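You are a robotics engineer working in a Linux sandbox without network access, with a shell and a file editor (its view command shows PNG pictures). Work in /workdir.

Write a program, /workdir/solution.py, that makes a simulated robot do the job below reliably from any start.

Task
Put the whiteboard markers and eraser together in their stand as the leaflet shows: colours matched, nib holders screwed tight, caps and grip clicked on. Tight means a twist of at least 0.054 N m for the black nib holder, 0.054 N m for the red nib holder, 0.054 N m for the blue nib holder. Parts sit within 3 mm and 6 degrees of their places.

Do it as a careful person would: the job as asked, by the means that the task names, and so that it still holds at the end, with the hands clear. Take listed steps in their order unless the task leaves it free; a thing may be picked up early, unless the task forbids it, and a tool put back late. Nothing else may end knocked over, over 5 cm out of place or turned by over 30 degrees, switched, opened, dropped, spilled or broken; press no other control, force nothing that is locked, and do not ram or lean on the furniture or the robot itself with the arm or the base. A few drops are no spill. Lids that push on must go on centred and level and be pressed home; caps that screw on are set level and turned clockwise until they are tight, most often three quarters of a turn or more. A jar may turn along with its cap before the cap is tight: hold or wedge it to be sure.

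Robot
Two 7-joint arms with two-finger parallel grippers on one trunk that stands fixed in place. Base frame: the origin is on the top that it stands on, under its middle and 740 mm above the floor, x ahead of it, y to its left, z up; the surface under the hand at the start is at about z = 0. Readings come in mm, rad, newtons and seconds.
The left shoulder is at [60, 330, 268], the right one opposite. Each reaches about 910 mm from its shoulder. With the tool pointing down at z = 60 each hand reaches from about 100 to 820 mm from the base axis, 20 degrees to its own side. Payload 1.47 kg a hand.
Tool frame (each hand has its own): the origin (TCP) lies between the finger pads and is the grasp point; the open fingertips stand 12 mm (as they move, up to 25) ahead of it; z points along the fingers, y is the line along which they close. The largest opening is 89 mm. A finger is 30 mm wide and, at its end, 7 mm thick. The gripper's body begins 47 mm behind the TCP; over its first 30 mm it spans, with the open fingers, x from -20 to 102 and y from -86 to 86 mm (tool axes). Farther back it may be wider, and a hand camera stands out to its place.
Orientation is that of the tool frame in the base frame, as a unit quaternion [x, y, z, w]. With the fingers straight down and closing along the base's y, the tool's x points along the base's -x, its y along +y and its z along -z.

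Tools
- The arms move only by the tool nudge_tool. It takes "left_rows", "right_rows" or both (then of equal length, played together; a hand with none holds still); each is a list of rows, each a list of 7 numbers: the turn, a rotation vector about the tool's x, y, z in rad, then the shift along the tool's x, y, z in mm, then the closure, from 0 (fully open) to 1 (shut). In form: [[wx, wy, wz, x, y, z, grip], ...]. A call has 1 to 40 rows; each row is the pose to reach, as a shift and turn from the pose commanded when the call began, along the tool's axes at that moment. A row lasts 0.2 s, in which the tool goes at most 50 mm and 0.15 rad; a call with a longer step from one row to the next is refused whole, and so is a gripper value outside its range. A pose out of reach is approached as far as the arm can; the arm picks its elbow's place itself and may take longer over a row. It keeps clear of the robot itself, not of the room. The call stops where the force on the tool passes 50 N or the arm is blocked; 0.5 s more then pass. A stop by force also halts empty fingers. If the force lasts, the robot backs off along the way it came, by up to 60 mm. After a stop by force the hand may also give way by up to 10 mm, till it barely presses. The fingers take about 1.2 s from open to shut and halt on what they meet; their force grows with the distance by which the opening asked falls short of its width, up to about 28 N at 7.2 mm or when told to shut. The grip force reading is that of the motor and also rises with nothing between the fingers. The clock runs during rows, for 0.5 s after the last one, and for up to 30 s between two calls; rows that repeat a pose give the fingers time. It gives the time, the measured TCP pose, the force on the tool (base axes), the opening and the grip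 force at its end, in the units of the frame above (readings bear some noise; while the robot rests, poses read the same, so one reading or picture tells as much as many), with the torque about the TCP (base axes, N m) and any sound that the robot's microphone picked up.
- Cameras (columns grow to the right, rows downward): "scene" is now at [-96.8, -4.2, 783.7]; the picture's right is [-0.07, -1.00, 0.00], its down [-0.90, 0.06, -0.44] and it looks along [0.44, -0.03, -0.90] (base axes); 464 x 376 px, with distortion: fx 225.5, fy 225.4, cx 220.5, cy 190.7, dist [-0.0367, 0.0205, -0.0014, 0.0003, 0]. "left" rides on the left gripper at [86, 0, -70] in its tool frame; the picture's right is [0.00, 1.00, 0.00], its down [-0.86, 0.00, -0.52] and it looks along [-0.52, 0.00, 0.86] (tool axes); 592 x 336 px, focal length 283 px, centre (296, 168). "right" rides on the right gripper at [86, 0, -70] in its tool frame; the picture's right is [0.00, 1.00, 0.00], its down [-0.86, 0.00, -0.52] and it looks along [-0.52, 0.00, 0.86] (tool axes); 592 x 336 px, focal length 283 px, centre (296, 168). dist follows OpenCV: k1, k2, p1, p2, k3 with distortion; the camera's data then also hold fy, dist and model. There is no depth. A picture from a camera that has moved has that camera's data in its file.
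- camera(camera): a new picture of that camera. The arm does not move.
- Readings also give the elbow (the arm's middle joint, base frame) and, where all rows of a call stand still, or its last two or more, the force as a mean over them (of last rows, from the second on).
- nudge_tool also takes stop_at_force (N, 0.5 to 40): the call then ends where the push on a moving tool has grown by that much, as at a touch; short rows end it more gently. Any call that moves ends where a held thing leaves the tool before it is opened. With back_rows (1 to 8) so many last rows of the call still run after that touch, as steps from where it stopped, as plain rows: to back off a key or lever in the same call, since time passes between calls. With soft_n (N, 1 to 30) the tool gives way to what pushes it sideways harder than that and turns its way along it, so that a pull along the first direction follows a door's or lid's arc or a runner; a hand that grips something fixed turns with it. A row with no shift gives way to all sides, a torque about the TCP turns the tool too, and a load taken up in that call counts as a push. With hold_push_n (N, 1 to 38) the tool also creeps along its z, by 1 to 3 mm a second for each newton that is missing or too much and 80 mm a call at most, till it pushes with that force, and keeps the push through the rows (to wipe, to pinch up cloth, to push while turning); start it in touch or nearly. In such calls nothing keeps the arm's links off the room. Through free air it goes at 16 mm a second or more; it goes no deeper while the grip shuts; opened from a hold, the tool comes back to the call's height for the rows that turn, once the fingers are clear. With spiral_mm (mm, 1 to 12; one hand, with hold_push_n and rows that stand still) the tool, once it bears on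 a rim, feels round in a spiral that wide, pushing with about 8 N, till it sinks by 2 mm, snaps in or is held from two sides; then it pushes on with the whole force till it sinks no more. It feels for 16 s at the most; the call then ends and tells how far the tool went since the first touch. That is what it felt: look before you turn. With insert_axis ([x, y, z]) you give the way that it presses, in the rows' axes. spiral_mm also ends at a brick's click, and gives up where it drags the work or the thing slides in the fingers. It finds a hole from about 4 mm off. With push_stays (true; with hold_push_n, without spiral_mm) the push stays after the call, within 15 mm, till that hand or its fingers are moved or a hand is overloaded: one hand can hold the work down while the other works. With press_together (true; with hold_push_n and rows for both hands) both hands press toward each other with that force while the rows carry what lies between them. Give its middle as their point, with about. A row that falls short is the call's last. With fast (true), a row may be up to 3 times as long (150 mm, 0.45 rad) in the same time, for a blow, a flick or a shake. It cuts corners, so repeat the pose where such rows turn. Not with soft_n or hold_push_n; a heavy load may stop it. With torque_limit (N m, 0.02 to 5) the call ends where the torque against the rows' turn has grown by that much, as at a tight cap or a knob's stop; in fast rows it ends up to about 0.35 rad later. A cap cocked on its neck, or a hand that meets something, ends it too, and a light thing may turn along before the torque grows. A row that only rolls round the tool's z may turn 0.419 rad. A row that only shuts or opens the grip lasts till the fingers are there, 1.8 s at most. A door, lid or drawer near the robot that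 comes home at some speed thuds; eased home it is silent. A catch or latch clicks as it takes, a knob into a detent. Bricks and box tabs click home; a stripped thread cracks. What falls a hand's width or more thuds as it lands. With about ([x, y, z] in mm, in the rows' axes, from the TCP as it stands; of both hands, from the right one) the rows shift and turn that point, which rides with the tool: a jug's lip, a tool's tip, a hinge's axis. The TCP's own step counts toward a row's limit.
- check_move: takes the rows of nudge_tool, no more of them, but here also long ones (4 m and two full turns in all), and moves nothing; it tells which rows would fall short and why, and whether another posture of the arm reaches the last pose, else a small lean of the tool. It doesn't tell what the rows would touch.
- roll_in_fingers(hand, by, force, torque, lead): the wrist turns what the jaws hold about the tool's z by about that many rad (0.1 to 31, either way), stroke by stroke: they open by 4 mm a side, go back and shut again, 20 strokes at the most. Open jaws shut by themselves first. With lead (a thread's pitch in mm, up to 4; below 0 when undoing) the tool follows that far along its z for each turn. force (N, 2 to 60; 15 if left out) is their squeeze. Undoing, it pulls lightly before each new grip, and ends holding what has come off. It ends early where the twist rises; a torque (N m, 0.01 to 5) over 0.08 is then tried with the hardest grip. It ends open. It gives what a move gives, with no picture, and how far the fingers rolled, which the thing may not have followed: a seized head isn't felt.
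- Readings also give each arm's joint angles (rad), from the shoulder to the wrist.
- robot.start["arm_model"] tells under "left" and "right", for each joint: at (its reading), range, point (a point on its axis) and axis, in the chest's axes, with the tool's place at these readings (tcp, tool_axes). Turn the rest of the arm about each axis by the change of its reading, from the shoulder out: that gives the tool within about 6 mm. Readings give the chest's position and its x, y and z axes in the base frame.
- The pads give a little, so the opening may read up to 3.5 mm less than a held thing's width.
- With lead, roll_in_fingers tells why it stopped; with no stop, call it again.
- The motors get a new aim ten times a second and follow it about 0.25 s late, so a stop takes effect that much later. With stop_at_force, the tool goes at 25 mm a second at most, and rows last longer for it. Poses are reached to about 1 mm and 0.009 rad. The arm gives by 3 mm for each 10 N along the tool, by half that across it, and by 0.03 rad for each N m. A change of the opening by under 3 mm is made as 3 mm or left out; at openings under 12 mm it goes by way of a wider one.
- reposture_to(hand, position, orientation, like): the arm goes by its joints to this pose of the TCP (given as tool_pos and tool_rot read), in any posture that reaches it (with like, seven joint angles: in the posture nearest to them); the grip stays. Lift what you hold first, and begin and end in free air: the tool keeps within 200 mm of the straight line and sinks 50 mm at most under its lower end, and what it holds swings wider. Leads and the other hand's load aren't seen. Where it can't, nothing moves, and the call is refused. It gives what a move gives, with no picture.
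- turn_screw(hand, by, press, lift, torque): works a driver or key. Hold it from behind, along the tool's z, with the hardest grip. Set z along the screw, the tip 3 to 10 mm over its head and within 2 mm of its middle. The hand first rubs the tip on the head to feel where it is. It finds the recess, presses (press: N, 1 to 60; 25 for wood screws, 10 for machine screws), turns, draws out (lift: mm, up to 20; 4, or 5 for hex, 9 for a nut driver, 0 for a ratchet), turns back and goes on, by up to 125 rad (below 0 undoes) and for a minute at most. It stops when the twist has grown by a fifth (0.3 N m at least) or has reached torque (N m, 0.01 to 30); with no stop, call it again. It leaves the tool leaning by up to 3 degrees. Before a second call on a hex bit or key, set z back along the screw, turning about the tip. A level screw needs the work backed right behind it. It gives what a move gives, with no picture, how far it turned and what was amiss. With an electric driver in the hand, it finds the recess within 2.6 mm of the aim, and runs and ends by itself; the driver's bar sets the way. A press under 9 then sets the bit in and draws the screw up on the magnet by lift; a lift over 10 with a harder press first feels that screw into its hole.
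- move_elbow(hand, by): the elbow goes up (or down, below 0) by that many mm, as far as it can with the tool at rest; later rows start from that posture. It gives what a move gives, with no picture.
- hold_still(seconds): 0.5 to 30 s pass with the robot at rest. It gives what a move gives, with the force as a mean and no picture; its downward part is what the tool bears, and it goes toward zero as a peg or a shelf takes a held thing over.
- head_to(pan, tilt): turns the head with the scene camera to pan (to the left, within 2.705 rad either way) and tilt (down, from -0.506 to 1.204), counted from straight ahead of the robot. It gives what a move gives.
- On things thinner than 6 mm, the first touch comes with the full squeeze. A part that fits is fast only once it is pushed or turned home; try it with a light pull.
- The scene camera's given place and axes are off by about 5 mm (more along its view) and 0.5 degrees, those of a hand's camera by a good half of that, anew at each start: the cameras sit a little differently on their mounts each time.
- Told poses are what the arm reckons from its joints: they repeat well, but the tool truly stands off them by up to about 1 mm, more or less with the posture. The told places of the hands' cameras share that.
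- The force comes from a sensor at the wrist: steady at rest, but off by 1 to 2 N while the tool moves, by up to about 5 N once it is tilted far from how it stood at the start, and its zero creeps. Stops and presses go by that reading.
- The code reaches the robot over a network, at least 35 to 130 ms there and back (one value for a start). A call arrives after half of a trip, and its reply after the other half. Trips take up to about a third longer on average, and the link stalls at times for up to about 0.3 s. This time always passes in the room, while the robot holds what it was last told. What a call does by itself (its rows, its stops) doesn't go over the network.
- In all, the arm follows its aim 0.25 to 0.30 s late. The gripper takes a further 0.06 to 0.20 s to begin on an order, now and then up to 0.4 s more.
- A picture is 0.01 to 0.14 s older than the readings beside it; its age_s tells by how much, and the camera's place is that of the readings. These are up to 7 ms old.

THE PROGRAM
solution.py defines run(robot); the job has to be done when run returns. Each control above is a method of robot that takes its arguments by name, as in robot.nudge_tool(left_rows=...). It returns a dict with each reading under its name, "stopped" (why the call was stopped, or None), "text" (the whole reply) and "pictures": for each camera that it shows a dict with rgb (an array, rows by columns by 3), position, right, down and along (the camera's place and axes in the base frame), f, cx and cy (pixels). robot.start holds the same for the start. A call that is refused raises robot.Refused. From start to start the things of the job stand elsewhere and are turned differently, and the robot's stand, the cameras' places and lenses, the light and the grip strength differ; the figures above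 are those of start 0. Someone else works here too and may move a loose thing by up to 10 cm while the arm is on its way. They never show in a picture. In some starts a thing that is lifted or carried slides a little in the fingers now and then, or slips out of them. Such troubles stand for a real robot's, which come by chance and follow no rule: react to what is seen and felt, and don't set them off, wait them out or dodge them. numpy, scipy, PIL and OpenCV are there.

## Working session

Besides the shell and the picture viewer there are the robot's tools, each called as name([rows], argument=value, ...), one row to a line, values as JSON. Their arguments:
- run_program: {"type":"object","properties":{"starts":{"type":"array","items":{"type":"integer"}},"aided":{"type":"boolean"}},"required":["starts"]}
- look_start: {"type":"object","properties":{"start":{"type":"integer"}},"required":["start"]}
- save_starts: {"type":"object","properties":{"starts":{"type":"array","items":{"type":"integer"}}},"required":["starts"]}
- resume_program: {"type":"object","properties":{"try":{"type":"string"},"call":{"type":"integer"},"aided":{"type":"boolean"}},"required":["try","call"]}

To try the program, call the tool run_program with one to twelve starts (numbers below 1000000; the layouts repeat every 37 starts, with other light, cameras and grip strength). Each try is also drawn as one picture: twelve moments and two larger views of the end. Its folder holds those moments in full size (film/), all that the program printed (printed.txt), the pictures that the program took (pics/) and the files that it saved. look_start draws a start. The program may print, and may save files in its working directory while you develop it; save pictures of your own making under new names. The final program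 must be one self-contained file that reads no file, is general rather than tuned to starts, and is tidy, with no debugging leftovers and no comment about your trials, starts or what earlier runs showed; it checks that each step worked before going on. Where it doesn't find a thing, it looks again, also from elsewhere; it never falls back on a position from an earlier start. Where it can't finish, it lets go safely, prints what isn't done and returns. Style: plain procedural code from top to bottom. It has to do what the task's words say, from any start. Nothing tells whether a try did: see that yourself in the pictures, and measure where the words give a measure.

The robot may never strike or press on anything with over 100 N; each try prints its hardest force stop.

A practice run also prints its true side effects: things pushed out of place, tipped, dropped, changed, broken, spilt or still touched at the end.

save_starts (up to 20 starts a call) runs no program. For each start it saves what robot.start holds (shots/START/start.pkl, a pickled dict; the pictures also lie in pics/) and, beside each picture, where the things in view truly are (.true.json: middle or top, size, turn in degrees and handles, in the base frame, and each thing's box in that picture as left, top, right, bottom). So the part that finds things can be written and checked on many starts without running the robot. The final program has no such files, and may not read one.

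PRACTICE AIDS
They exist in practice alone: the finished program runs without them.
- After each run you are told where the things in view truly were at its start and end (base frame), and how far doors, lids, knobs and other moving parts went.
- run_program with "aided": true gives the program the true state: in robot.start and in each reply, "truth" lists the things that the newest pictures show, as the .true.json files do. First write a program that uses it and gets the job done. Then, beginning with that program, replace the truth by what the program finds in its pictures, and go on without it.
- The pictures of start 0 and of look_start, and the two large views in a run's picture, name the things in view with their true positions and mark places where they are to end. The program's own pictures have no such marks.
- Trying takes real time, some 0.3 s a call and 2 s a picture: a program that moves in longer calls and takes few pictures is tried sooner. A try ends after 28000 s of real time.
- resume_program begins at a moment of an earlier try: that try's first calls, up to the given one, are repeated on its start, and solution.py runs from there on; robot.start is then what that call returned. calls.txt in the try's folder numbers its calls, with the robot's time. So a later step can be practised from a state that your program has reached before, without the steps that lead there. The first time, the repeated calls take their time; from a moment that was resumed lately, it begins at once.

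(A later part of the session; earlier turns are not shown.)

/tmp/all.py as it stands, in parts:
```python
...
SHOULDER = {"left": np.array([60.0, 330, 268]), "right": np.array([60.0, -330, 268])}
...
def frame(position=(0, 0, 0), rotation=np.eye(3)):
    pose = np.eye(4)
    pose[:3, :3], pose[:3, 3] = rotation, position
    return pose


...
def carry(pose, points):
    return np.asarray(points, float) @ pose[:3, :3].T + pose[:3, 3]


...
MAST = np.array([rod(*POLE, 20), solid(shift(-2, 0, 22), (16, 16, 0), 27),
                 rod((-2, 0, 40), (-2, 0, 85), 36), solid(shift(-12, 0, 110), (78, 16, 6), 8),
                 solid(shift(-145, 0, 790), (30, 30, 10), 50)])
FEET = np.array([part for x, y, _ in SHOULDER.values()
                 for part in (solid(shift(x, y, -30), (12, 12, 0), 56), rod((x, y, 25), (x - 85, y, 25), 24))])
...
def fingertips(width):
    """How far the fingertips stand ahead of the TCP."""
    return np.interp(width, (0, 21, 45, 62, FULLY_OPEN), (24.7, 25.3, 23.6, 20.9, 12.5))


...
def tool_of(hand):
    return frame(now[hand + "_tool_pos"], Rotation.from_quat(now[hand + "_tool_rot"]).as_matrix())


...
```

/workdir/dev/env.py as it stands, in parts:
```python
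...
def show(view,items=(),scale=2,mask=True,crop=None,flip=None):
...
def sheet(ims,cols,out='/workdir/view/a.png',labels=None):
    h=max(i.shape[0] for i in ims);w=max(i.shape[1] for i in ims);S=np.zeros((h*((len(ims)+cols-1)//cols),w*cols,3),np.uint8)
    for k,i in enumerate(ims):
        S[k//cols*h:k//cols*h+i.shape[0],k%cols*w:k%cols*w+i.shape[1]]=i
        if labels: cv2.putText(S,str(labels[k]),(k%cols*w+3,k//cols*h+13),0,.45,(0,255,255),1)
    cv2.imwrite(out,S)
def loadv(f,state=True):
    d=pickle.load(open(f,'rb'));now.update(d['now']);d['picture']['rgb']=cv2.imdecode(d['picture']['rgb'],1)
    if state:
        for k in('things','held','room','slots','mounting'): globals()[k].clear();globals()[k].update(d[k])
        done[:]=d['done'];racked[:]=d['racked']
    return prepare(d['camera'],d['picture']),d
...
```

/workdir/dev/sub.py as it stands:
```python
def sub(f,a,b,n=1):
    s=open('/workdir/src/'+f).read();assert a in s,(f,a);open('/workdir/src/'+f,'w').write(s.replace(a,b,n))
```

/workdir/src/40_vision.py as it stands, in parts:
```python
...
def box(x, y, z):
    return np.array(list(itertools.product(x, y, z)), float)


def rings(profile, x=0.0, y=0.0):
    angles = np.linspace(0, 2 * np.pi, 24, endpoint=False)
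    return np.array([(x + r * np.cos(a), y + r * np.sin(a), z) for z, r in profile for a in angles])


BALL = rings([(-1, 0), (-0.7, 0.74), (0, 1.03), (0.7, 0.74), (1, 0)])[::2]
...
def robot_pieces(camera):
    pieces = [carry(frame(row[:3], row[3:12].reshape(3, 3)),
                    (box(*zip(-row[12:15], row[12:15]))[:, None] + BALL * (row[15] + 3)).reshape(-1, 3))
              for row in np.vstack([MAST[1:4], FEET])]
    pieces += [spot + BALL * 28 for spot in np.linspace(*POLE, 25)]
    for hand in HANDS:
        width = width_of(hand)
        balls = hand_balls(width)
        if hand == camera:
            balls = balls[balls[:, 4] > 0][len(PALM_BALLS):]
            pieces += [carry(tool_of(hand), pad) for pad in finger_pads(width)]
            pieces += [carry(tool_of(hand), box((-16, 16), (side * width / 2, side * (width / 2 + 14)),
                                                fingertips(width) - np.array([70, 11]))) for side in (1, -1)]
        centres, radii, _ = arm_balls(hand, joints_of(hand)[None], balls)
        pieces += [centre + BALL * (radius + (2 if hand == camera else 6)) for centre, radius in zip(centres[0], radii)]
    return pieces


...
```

```bash
cd /workdir; cat src/60_skills.py; cat dev/env.py dev/truthlib.py dev/build.sh dev/lg.sh dev/t_sheet.py
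```

```text
# ---------------------------------------------------------------------------------------- looking

def arrive(robot, plan):
    """Go to the first pose of a plan; a posture that can't be reached is shunned from then on."""
    _, hand, chain, poses = plan
    if travel(robot, hand, chain) and settle(robot, hand, poses[0], 1.5):
        return True
    note("not arrived", hand, chain[0], joints_of(hand))  # dbg
    shunned.append((hand, chain[0]))
    return False


def look(robot, hand, focus=None):
    view = take_picture(robot, hand)
    take_stock(view, focus)
    return view


def look_from(robot, plan, focus=None):
    """Carry out a plan for a view; gives the picture, or None."""
    if plan is None or plan[1] in held:
        return None
    set_fingers(robot, plan[1], FULLY_OPEN)
    return look(robot, plan[1], focus) if arrive(robot, plan) else None


def find(robot, names):
    """Look over the table, outward from where the things were last seen, till they are all found."""
    cells, spare = table_cells(25)
    unseen, views = spare > 0, []
    for _ in range(16):
        missing = [name for name in names if name not in things]
        if not missing:
            return True
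        likely = np.exp(-np.linalg.norm((cells - last_seen.get(missing[0], MIDDLE))[:, :2], axis=1) / 220) * unseen
        candidates = np.argsort(-likely)[:300:3]
        if not likely.any():
            break
        nearness = np.exp(-np.linalg.norm(cells[candidates, None] - cells, axis=2) ** 2 / 150 ** 2)
        spot = cells[candidates[np.argmax(nearness @ likely * unseen[candidates])]]
        unseen &= np.linalg.norm(cells - spot, axis=1) > 45
        note("find", len(missing), missing[0], "spot", spot, "unseen", unseen.sum())  # dbg
        view = look_from(robot, plan_view(spot, 400, (0.3, 0.65)))
        if view:
            views.append(view)
            find_holders(views)
            unseen &= ~well_seen(view, cells)
    return all(name in things for name in names)


def find_open_end(robot, name):
    """Look into a lying cap from either end, till it is clear which end is open."""
    for slant, side in ((0.95, 0), (0.95, 0.4), (0.7, 0.7)):
        if name in oriented or name not in things:
            return
        axis = heading_of(things[name][:3, 2])
        headings = [axis + turn + offset for turn in (0, np.pi) for offset in {-side, side}]
        look_from(robot, plan_view(middle_of(name), 190, (slant,), headings, skip=[name]), name)


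# --------------------------------------------------------------------------------------- handling

def grips(hand, thickness):
    return -3.5 < width_of(hand) - thickness < 2


def height_over(hand, pose):
    return tool_of(hand)[2, 3] - pose[2, 3]


def bear(robot, hand, unloaded, push, aim=None):
    """Bring the tool's push to a force (base axes), in small steps that may keep it over an aim."""
    for _ in range(14):
        here, missing = tool_of(hand), push + force_on(hand) - unloaded
        if abs(missing[2]) < 2 and np.linalg.norm(missing[:2]) < 2 + (aim is not None) * abs(push[2]) / 6:
            return
        target = here if aim is None else aim
        move = np.clip((target - here)[:3, 3] + 0.3 * missing, -2.5, 2.5)
        move[2] = np.clip(0.55 * missing[2], -4.5, 6)
        turn = turn_between(here, target)
        turn -= (turn @ here[2, :3]) * here[2, :3]
        nudge(robot, hand, [row(hand, turn, here[:3, :3].T @ move)])
        note("   bear", push, force_on(hand) - unloaded, (tool_of(hand) - target)[:3, 3], sounds[-1:])  # dbg


def ease_off(robot, hand, unloaded, aim=None):
    bear(robot, hand, unloaded, np.zeros(3), aim)


def pick_up(robot, name, plan):
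    """Take a part as planned, after a last look at it."""
    _, hand, _, (above, tool) = plan
    believed, width = things[name], span_of(name, tool)
    set_fingers(robot, hand, width)
    if not arrive(robot, plan):
        return False
    look(robot, hand, name)
    if name not in things:
        return False
    change = things[name] @ inverse(believed)
    above, tool = change @ above, change @ tool
    if (distance(things[name], believed) > 15 or np.linalg.norm(turn_between(things[name], believed)) > 0.3
            or hand_room(tool, hand_balls(width), obstacles([name])) < -3):
        note("moved", name, believed[:3, 3], things[name][:3, 3])  # dbg
        return False
    if settle(robot, hand, above) and not glide(robot, hand, tool, 5, stop_at_force=5):
        note("touched", name, (tool_of(hand) - tool)[:3, 3], force_on(hand))  # dbg
        glide(robot, hand, shift(z=1.5) @ tool_of(hand))
    elif is_at(hand, tool, 4):
        settle(robot, hand, tool)
    if is_at(hand, tool, 4):
        set_fingers(robot, hand, 0)
        note("gripped", name, hand, width_of(hand), (tool_of(hand) - tool)[:3, 3], force_on(hand))  # dbg
        if thickness_of(name) - 3.5 < width_of(hand) < width - FINGER_GAP + 3:
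            (taken_upright.add if is_upright(things[name]) else taken_upright.discard)(name)
            held[hand] = name, inverse(tool) @ things[name]
        else:
            set_fingers(robot, hand, width)
    lose_track(name, keep_in_rack=hand not in held)
    glide(robot, hand, above @ inverse(tool) @ tool_of(hand) if hand in held else above, 12)
    return hand in held


def release(robot, hand, pose, way_out):
    """Open the fingers from a part that now rests at the pose, and draw them away."""
    name, _ = held.pop(hand)
    things[name] = pose
    set_fingers(robot, hand, width_of(hand) + FINGER_GAP)
    glide(robot, hand, way_out, 12)


def lay_down(robot, hand):
    """Set the part in a hand down on a free spot of the table."""
    for _ in range(3):
        plan = hand in held and plan_laying(hand)
        if plan and arrive(robot, plan) and hand in held:
            (name, grasp), (above, tool), unloaded = held[hand], plan[3], force_on(hand)
            glide(robot, hand, shift(z=20) @ tool, 8, stop_at_force=4)
            glide(robot, hand, tool, 2.5, stop_at_force=3)
            if hand in held and height_over(hand, tool) < 15:
                ease_off(robot, hand, unloaded)
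                release(robot, hand, shift(z=-0.5) @ tool @ grasp, above)
                note("laid", name, things[name][:3, 3])  # dbg
                return
            glide(robot, hand, above)
            shunned.append((hand, plan[2][0]))


def line_up(robot, hand):
    """Look at the stand and the held part, and bring the part over its seat; gives the poses of seating."""
    for _ in range(3):
        if hand not in held:
            return None
        view = look(robot, hand, "stand")
        measure_hold(view)
        if "stand" not in things:
            return None
        name, grasp = held[hand]
        turn = heading_of((inverse(seat_of(name)) @ tool_of(hand) @ grasp)[:2, 0])
        if kind_of(name) in BLOCK:
            turn = np.round(turn / np.pi) * np.pi
        poses = seating(name, seat_of(name) @ spin(turn) @ inverse(grasp))
        if not is_at(hand, poses[1], 25) or hand_room(poses[2], hand_balls(width_of(hand)), obstacles([name])) < -5:
            return None
        if is_at(hand, poses[1], 4):
            return poses
        settle(robot, hand, poses[1])
    return None


def tap_round(robot, hand, spots):
    """Press the held part lightly on what it rests on, at one spot after another; tells whether it sank."""
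    sunk = tool_of(hand)[2, 3] - 1.6
    step(robot, hand, [(0, 0, -2), (0, 0, -3.5)])
    for x, y in np.diff(spots, axis=0):
        note("   tap", "%.1f" % (tool_of(hand)[2, 3] - sunk - 1.6), tool_of(hand)[:2, 3], force_on(hand))  # dbg
        if hand not in held or tool_of(hand)[2, 3] < sunk:
            break
        step(robot, hand, [(0, 0, 5.5), (x, y, 5.5), (x, y, 5.5), (x, y, 2), (x, y, 0)])
    return tool_of(hand)[2, 3] < sunk


def lower_into_seat(robot, hand, let_go, entrance):
    """Lower the held part till it rests, feeling for the way in where it meets a rim; tells whether it is in."""
    kind, unloaded = kind_of(held[hand][0]), force_on(hand)
    hangs = kind == "cartridge"
    for _ in range(6):
        lowest = shift(z=-height_over(hand, let_go) - (0 if hangs else 5)) @ tool_of(hand)
        rests = not glide(robot, hand, lowest, 2.5, stop_at_force=3.5) or (force_on(hand) - unloaded)[2] > 1.5
        height = height_over(hand, let_go)
        deep = height < SEATED_WITHIN[kind]
        note("down", kind, rests, (tool_of(hand) - let_go)[:3, 3], force_on(hand) - unloaded, width_of(hand))  # dbg
        if hand not in held or not rests or height > entrance + 6 or (deep and kind != "nib holder"):
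            break
        sank = tap_round(robot, hand, THREAD_TAPS if deep else RIM_TAPS * (1 if height > entrance - 8 else 0.5))
        ease_off(robot, hand, unloaded)
        if not sank:
            break
    ease_off(robot, hand, unloaded)
    return hand in held and deep and (rests or hangs)


def put_in(robot, hand):
    """Bring the held part into its seat and let it go there."""
    name, grasp = held[hand]
    kind, plan = kind_of(name), plan_seating(hand, name, grasp)
    if not plan or not arrive(robot, plan) or not settle(robot, hand, plan[3][1], stop_at_force=5):
        return False
    for attempt in range(3):
        poses = line_up(robot, hand)
        if not poses:
            return False
        high, above, let_go = poses
        gate = shift(z=5 - WAITS_ABOVE) @ above
        if settle(robot, hand, gate, stop_at_force=4) and hand in held:
            note("gate", name, (tool_of(hand) - gate)[:3, 3])  # dbg
            if lower_into_seat(robot, hand, let_go, (above - let_go)[2, 3] - WAITS_ABOVE) and hand in held:
                release(robot, hand, shift(z=RESTS_HIGH.get(kind, 0)) @ seat_of(name), high)
                return True
        upside_down = kind == "cap" and attempt and height_over(hand, let_go) > 20
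        settle(robot, hand, shift(z=-height_over(hand, above)) @ tool_of(hand))
        if hand in held and upside_down:
            held[hand] = name, held[hand][1] @ shift(z=length_of(name)) @ tip_over(np.pi) @ spin(np.pi)
            break
    glide(robot, hand, high)
    return False


def over_seat(robot, name, plan, width):
    """Go above a part that waits in its seat and look again; gives the plan's poses, brought up to date."""
    if plan is None:
        return None
    planned = seat_of(name)
    set_fingers(robot, plan[1], max(width, 40))
    if not arrive(robot, plan):
        return None
    look(robot, plan[1], "stand")
    if "stand" not in things or name not in things or distance(seat_of(name), planned) > 12:
        return None
    set_fingers(robot, plan[1], width)
    poses = [seat_of(name) @ inverse(planned) @ pose for pose in plan[3]]
    return poses if settle(robot, plan[1], poses[0]) else None


def twist(robot, hand, angle, **options):
    count = int(np.ceil(abs(angle) / 0.4))
    nudge(robot, hand, [row(hand, (0, 0, angle * k / count)) for k in range(1, count + 1)], **options)


def screw_tight(robot, name):
    """Run a nib holder down under a light push, then twist it home."""
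    plan = plan_strokes(name)
    poses = over_seat(robot, name, plan, STEM + FINGER_GAP)
    if not poses:
        return False
    hand, stroke = plan[1], sum(turn_between(a, b)[2] for a, b in zip(poses, poses[1:]))
    turned, hard_strokes, tight = 0.0, 0, False
    while not tight and turned < 2.5 * RUN_DOWN and hard_strokes < 4:
        aim = shift(z=max(RESTS_HIGH["nib holder"] + 2.5 - turned * PITCH / (2 * np.pi), 2)) @ poses[1]
        if not settle(robot, hand, aim, **({} if turned else {"stop_at_force": 5})):
            break
        unloaded = force_on(hand)
        set_fingers(robot, hand, 0)
        note("stroke", name, hand, "%.1f of %.1f" % (turned, stroke), width_of(hand), force_on(hand) - unloaded, joints_of(hand), TWIST(name))  # dbg
        if not STEM - 3.5 < width_of(hand) < thickness_of(name) + 2:
            break
        if turned < RUN_DOWN or not grips(hand, STEM):
            twist(robot, hand, stroke, hold_push_n=6 if turned < RUN_DOWN else 14)
            note("   turned", (tool_of(hand) - poses[1])[:3, 3], force_on(hand) - unloaded, now[hand + "_moment"])  # dbg
        else:
            hard_strokes += 1
            tight = twist_home(robot, hand, aim, unloaded, stroke)
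        turned += stroke
        ease_off(robot, hand, unloaded, aim)
        set_fingers(robot, hand, STEM + FINGER_GAP)
        if not tight:
            twist(robot, hand, -stroke)
    note("screwed", name, tight, TWIST(name))  # dbg
    set_fingers(robot, hand, STEM + FINGER_GAP)
    glide(robot, hand, shift(z=50) @ tool_of(hand), 12)
    return tight


def twist_home(robot, hand, aim, unloaded, stroke):
    """One stroke with the barrel wedged in its socket; tells whether the twist rose well past tight.

    The push goes down and along the stand, toward its middle, where it can neither slide nor tip it.
    """
    slack, steps, high_readings = now[hand + "_moment"][2], int(stroke / 0.3), 0
    bear(robot, hand, unloaded, -30 * UP, aim)
    for count in range(steps):
        bear(robot, hand, unloaded, min(6 + 0.5 * count, 10) * things["stand"][:3, 0] - 32 * UP)
        twist(robot, hand, stroke / steps)
        high_readings += count > 0 and now[hand + "_moment"][2] - slack > 1.35 * TIGHT
        note("   hard", (tool_of(hand) - aim)[:3, 3], force_on(hand) - unloaded, now[hand + "_moment"], slack, TWIST(seated[-1]))  # dbg
        if high_readings == 2:
            break
    bear(robot, hand, unloaded, -30 * UP)
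    return high_readings == 2


def press_home(robot, name):
    """Press on a cap or the grip with shut fingers till it snaps on."""
    plan = plan_press(name)
    poses = over_seat(robot, name, plan, 0)
    if not poses:
        return False
    hand, (above, tool) = plan[1], poses
    unloaded = force_on(hand)
    if glide(robot, hand, shift(z=10) @ tool, 5, stop_at_force=4):
        glide(robot, hand, shift(z=-1) @ tool, 1.5, stop_at_force=3)
    aim = tool_of(hand)
    note("press", name, (aim - tool)[:3, 3], force_on(hand) - unloaded)  # dbg
    if height_over(hand, tool) < 4.5:
        for force in range(10, 47, 6):
            snapped = "snap" in sounds
            bear(robot, hand, unloaded, -force * UP, aim)
            if snapped:
                break
    ease_off(robot, hand, unloaded, aim)
    glide(robot, hand, above, 12)
    return "snap" in sounds


import glob,sys
sys.path.insert(0,'/workdir/dev')
_src=''.join(open(f).read() for f in ['/workdir/src/10_geometry.py','/workdir/src/05_debug.py']+sorted(glob.glob('/workdir/src/[2-9]*.py'))+['/workdir/dev/truthlib.py'])
exec(compile(_src.replace('open("log.txt", "w")','sys.stdout'),'all','exec'))
open('/tmp/all.py','w').write(_src)
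from layouts import layout
def reset():
    for d in(now,opening,held,things,room,slots,mounting,balance): d.clear()
    done.clear();racked.clear()
def start(s):
    reset();st=pickle.load(open(f'/workdir/shots/{s}/start.pkl','rb'));now.update(st);return st
def show(view,items=(),scale=2,mask=True,crop=None,flip=None):
    im=np.clip(255*(view['rgb'][:,:,::-1]/2.4)**.75,0,255).astype(np.uint8)
    if mask: im[view['seen']<.5]//=2
    im=cv2.resize(im,None,fx=scale,fy=scale,interpolation=cv2.INTER_CUBIC)
    for shape,pose,col in items:
        for c,pieces in shape:
            p,n=outline(view,pieces,pose,1.5);p=carry(pose,p);p=p[carry(view['to_camera'],p)[:,2]>10]
            for u in ((project(view,p)+.5)*scale-.5).round().astype(int):
                if 0<=u[0]<im.shape[1] and 0<=u[1]<im.shape[0]: im[u[1],u[0]]=col
    if crop is not None:
        u=((project(view,np.array(crop[0],float))+.5)*scale).astype(int);r=crop[1]
        im=cv2.copyMakeBorder(im,2*r,2*r,2*r,2*r,0);u=np.clip(u+2*r,r,np.array(im.shape[1::-1])-r);im=im[u[1]-r:u[1]+r,u[0]-r:u[0]+r]
    return np.ascontiguousarray(im[::-1,::-1]) if view['camera']!='scene' else im
def sheet(ims,cols,out='/workdir/view/a.png',labels=None):
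    h=max(i.shape[0] for i in ims);w=max(i.shape[1] for i in ims);S=np.zeros((h*((len(ims)+cols-1)//cols),w*cols,3),np.uint8)
    for k,i in enumerate(ims):
        S[k//cols*h:k//cols*h+i.shape[0],k%cols*w:k%cols*w+i.shape[1]]=i
        if labels: cv2.putText(S,str(labels[k]),(k%cols*w+3,k//cols*h+13),0,.45,(0,255,255),1)
    cv2.imwrite(out,S)
def loadv(f,state=True):
    d=pickle.load(open(f,'rb'));now.update(d['now']);d['picture']['rgb']=cv2.imdecode(d['picture']['rgb'],1)
    if state:
        for k in('things','held','room','slots','mounting'): globals()[k].clear();globals()[k].update(d[k])
        done[:]=d['done'];racked[:]=d['racked']
    return prepare(d['camera'],d['picture']),d
def yaw(p): return heading_of(p[:3,0])
def truth_name(n):
    n=n.replace('marker ','').replace('ink ','').replace('felt ','').replace('eraser ','').replace('refill ','')
    return n
def truth_pose(t):
    n=truth_name(t['name']);c=t['centre'];y=np.radians(t['yaw']);k=kind_of(n)
    if k=='leaflet': return n,shift(c[0],c[1])@spin(y+np.pi/2)@shift(-96.5)
    if k in BLOCK or t['tilt']<30: return n,shift(c[0],c[1],t['foot_top_z'][0])@spin(y)
    return n,lying(n,c,y+(np.pi if k=='cap' else 0))
def load_truth(ts):
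    return dict(truth_pose(t) for t in ts)
#!/bin/bash
# build.sh        -> solution.py with logging ;  build.sh final -> stripped
cd /workdir/src
if [ "$1" = final ]; then cat 10_* [2-9]*.py | grep -v '# dbg$' > ../solution.py
else cat 10_* 05_* [2-9]*.py ../dev/truthlib.py > ../solution.py; fi
cd ..; python3 -m py_compile solution.py && rm -rf __pycache__; wc -l solution.py
#!/bin/bash
# lg.sh run start from to [exclude]
awk -v a=${3:-0} -v b=${4:-99999} '$1>=a && $1<=b' /workdir/runs/$1_start$2/log.txt | grep -v "^ *[0-9.]* *\(${5:-bear\|hard\|turned\|stroke\|picture\|gate\|=====}\)" | sed 's/np.float64//g; s/  */ /g; s/stopped in row [0-9]* //; s/; the commanded pose is now the measured one//; s/nudge_tool//' | cut -c1-${W:-130} | awk '{k=$2 $3 $4; if(k==p && $2=="find"){n++; next} if(n) print "   (+" n ")"; n=0; p=k; print}'
exec(open('/workdir/dev/env.py').read())
run=sys.argv[1]; ids=eval(sys.argv[2]); sc=float(sys.argv[3]); cols=int(sys.argv[4])
ims=[]
for i in ids:
    v,d=loadv(glob.glob(f'/workdir/runs/{run}*')[0]+f'/v{i:03d}.pkl')
    ims.append(show(v,[],sc,mask=len(sys.argv)>5))
sheet(ims,cols,labels=list(ids))
```

```bash
cd /workdir; ls runs | tail -30; ls runs/019_start0 | head -5; ls runs/019_start0/*.pkl | wc -l; python3 dev/t_sheet.py 019_start0 "range(1,13)" 0.8 3; cat dev/layouts.py; cat shots/0/pics/000_scene.true.json | head -c 1500
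```

```text
003_start2
004_start2
005_start2
006_start2
007_start2
008_start2
009_start2
010_start2
011_start2
012_start2
013_start2
014_start2
015_start2
016_start2
017_start2
018_start2
019_start0
019_start5
019_start8
020_start5
021_start5
022_start5
023_start2
024_start5
calls.txt
film
film.png
log.txt
pics
80
import json,pickle,numpy as np
def layout(s):
    d={}
    for c in ['left','right','scene']:
        for x in json.load(open(f'/workdir/shots/{s}/pics/000_{c}.true.json'))['things']: d[x['name']]=x
    return d
if __name__=='__main__':
    import cv2
    S=np.full((5*330,8*390,3),255,np.uint8)
    for s in range(37):
        d=layout(s); st=pickle.load(open(f'/workdir/shots/{s}/start.pkl','rb'))
        im=np.full((330,390,3),245,np.uint8)
        k=0.3
        P=lambda x,y:(int(195-y*k),int(250-x*k))
        for y in (330,-330): cv2.circle(im,P(60,y),int(65*k),(120,120,120),-1)
        cv2.circle(im,P(0,0),int(50*k),(120,90,90),-1)
        for n,x in d.items():
            col=(0,0,255) if n.startswith('red') else (255,0,0) if n.startswith('blue') else (0,150,0) if 'grip' in n else (0,0,0)
            a=np.radians(x['yaw']); c=np.array(x['centre'][:2]); sx,sy=x['size'][:2]
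            if x['tilt']>45 and 'leaflet' not in n: sx=x['size'][2]
            pts=[c+np.array([np.cos(a),np.sin(a)])*sx/2*i+np.array([-np.sin(a),np.cos(a)])*sy/2*j for i,j in((1,1),(1,-1),(-1,-1),(-1,1))]
            cv2.polylines(im,[np.array([P(*p) for p in pts])],True,col,1)
        for h in('left','right'):
            p=st[h+'_tool_pos']; cv2.drawMarker(im,P(p[0],p[1]),(0,160,255))
        cv2.putText(im,str(s),(5,20),0,0.7,(0,0,0),2)
        cv2.rectangle(im,(0,0),(389,329),(0,0,0))
        S[(s//8)*330:(s//8+1)*330,(s%8)*390:(s%8+1)*390]=im
        print(s,len(d),st['left_tool_pos'],st['right_tool_pos'],st['pictures']['scene']['position'],st['pictures']['scene']['f'],st['pictures']['left']['f'],st['pictures']['right']['f'],st['head pan, tilt'], d.get('leaflet',{}).get('centre'),d.get('leaflet',{}).get('size'),d.get('leaflet',{}).get('yaw'))
    cv2.imwrite('/workdir/view/a.png',S[:,:1560]);cv2.imwrite('/workdir/view/b.png',S[:1320,1560:])
{"time_s": 0.0, "things": [{"name": "marker stand", "centre": [263.0, 111.0, 18.0], "size": [300.0, 76.0, 36.0], "yaw": -89.0, "tilt": 0, "foot_top_z": [0.0, 36.0], "box": [140, 179, 224, 208]}, {"name": "black marker barrel", "centre": [381.0, 279.0, 48.0], "size": [21.0, 21.0, 86.0], "yaw": -75.0, "tilt": 0, "foot_top_z": [5.0, 91.0], "box": [132, 157, 142, 170]}, {"name": "black ink cartridge", "centre": [449.0, 240.0, 49.0], "size": [12.0, 12.0, 88.0], "yaw": -75.0, "tilt": 0, "foot_top_z": [5.0, 93.0], "box": [145, 142, 152, 154]}, {"name": "red marker barrel", "centre": [395.0, 226.0, 48.0], "size": [21.0, 21.0, 86.0], "yaw": -75.0, "tilt": 0, "foot_top_z": [5.0, 91.0], "box": [146, 153, 156, 167]}, {"name": "red ink cartridge", "centre": [421.0, 346.0, 49.0], "size": [12.0, 12.0, 88.0], "yaw": -75.0, "tilt": 0, "foot_top_z":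 [5.0, 93.0], "box": [116, 149, 125, 161]}, {"name": "blue marker barrel", "centre": [367.0, 332.0, 48.0], "size": [21.0, 21.0, 86.0], "yaw": -75.0, "tilt": 0, "foot_top_z": [5.0, 91.0], "box": [117, 161, 129, 174]}, {"name": "blue ink cartridge", "centre": [435.0, 293.0, 49.0], "size": [12.0, 12.0, 88.0], "yaw": -75.0, "tilt": 0, "foot_top_z": [5.0, 93.0], "box": [130, 146, 139, 158]}, {"name": "felt pad", "centre": [129.0, -101.0, 9.0], "size": [100.0, 44.0, 18.0], "yaw": 80.0, "tilt": 0, "foot_top_z": [0.0, 18.0], "box": [228, 217, 258, 233]}, {"name": "black nib holder", "centre": [146.0, -236.0, 9.0], "size": [21.0, 21.0, 44.0], "yaw": 98.0, "t
```

View /workdir/view/a.png

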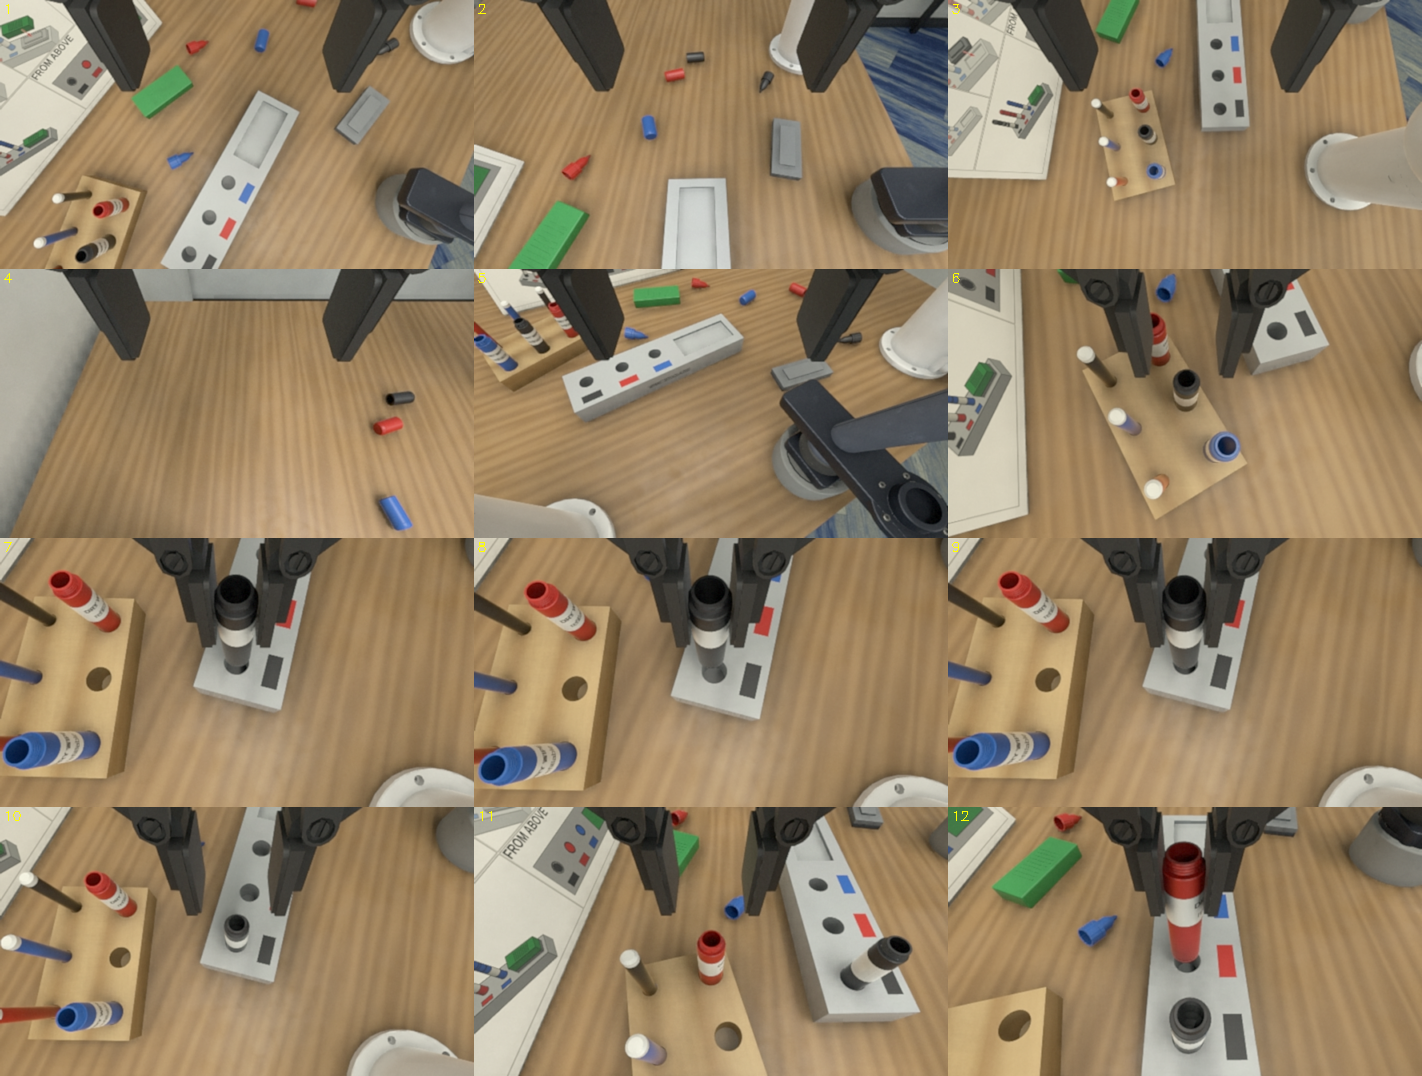

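```bash
cd /workdir; cat dev/sub.py; cat dev/t_maps.py; cat > /tmp/e.py <<'EOF'
exec(open('/workdir/dev/sub.py').read())
sub('40_vision.py','''    pieces = [carry(frame(row[:3], row[3:12].reshape(3, 3)),
                    (box(*zip(-row[12:15], row[12:15]))[:, None] + BALL * (row[15] + 3)).reshape(-1, 3))
              for row in np.vstack([MAST[1:4], FEET])]
''','''    pieces = [carry(frame(row[:3], row[3:12].reshape(3, 3)),
                    (box(*zip(-row[12:15], row[12:15]))[:, None] + BALL * row[15]).reshape(-1, 3))
              for row in np.vstack([MAST[2:4], FEET[1::2]])]
    pieces += [rings([(0, 49), (47, 49)], -2)] + [rings([(0, 65), (11, 65)], x, y) for x, y, _ in SHOULDER.values()]
''')
EOF
python3 /tmp/e.py; python3 dev/t_sheet.py 019_start0 "[1,2,3,5,11,12]" 1.0 2 m
```

```text
def sub(f,a,b,n=1):
    s=open('/workdir/src/'+f).read();assert a in s,(f,a);open('/workdir/src/'+f,'w').write(s.replace(a,b,n))
exec(open('/workdir/dev/env.py').read())
ims=[]
for run,i in eval(sys.argv[1]):
    v,d=loadv(glob.glob(f'/workdir/runs/{run}*')[0]+f'/v{i:03d}.pkl'); m=v['maps']
    ims.append(show(v,[],.68))
    c=np.dstack([m['blue'],m['green'],m['red']])*255+(m['plain']*(1-m['black'])*(1-m['light']))[...,None]*np.array([110,110,110])+m['light'][...,None]*235+m['black'][...,None]*np.array([255,0,255])
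    c=cv2.resize(np.clip(c,0,255).astype(np.uint8),None,fx=.68,fy=.68,interpolation=cv2.INTER_AREA)[::-1,::-1]; ims.append(c)
sheet(ims,4)
```

View /workdir/view/a.png

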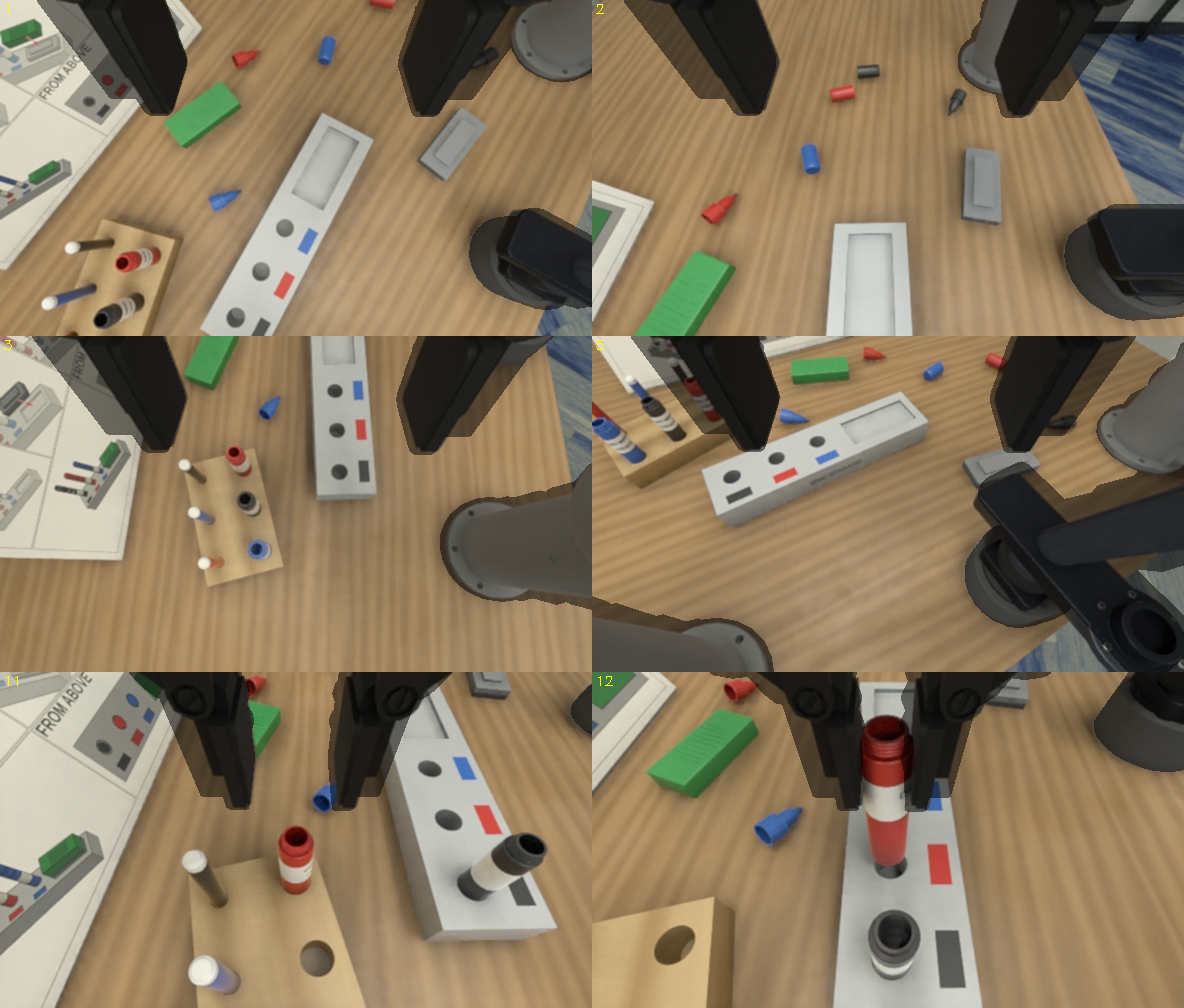

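```bash
cd /workdir; cat > /tmp/e.py <<'EOF'
exec(open('/workdir/dev/sub.py').read())
sub('40_vision.py','''            pieces += [carry(tool_of(hand), box((-16, 16), (side * width / 2, side * (width / 2 + 14)),
                                                fingertips(width) - np.array([70, 11]))) for side in (1, -1)]
''','''            shanks = [np.vstack([box((-16, 16), (width / 2, width / 2 + thick), [fingertips(width) - back])
                                 for thick, back in ((7, 9), (13, 70))]) for _ in range(1)]
            pieces += [carry(tool_of(hand), shanks[0] * (1, side, 1)) for side in (1, -1)]
''')
sub('40_vision.py','''            shanks = [np.vstack([box((-16, 16), (width / 2, width / 2 + thick), [fingertips(width) - back])
                                 for thick, back in ((7, 9), (13, 70))]) for _ in range(1)]
            pieces += [carry(tool_of(hand), shanks[0] * (1, side, 1)) for side in (1, -1)]
''','''            shank = np.vstack([box((-16, 16), (width / 2, width / 2 + thick), [fingertips(width) - back])
                               for thick, back in ((7, 9), (13, 70))])
            pieces += [carry(tool_of(hand), shank * (1, side, 1)) for side in (1, -1)]
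''')
EOF
python3 /tmp/e.py; python3 - <<'EOF'
exec(open('/workdir/dev/env.py').read())
ims=[]
for run,i in [('019_start0',2),('019_start0',12),('019_start0',31),('019_start5',25),('019_start8',40),('018_start2',33)]:
    v,d=loadv(f'/workdir/runs/{run}/v{i:03d}.pkl')
    im=show(v,[],1.0,mask=False); m=(v['seen']>.5).astype(np.uint8)[::-1,::-1]
    e=m-cv2.erode(m,np.ones((3,3),np.uint8)); im[e>0]=(0,255,0); ims.append(im)
sheet(ims,2)
print([ (k,type(x)) for k,x in d['picture'].items()])
EOF
```

```text
[('position', <class 'numpy.ndarray'>), ('right', <class 'numpy.ndarray'>), ('down', <class 'numpy.ndarray'>), ('along', <class 'numpy.ndarray'>), ('f', <class 'float'>), ('cx', <class 'float'>), ('cy', <class 'float'>), ('age_s', <class 'float'>), ('rgb', <class 'numpy.ndarray'>)]
```

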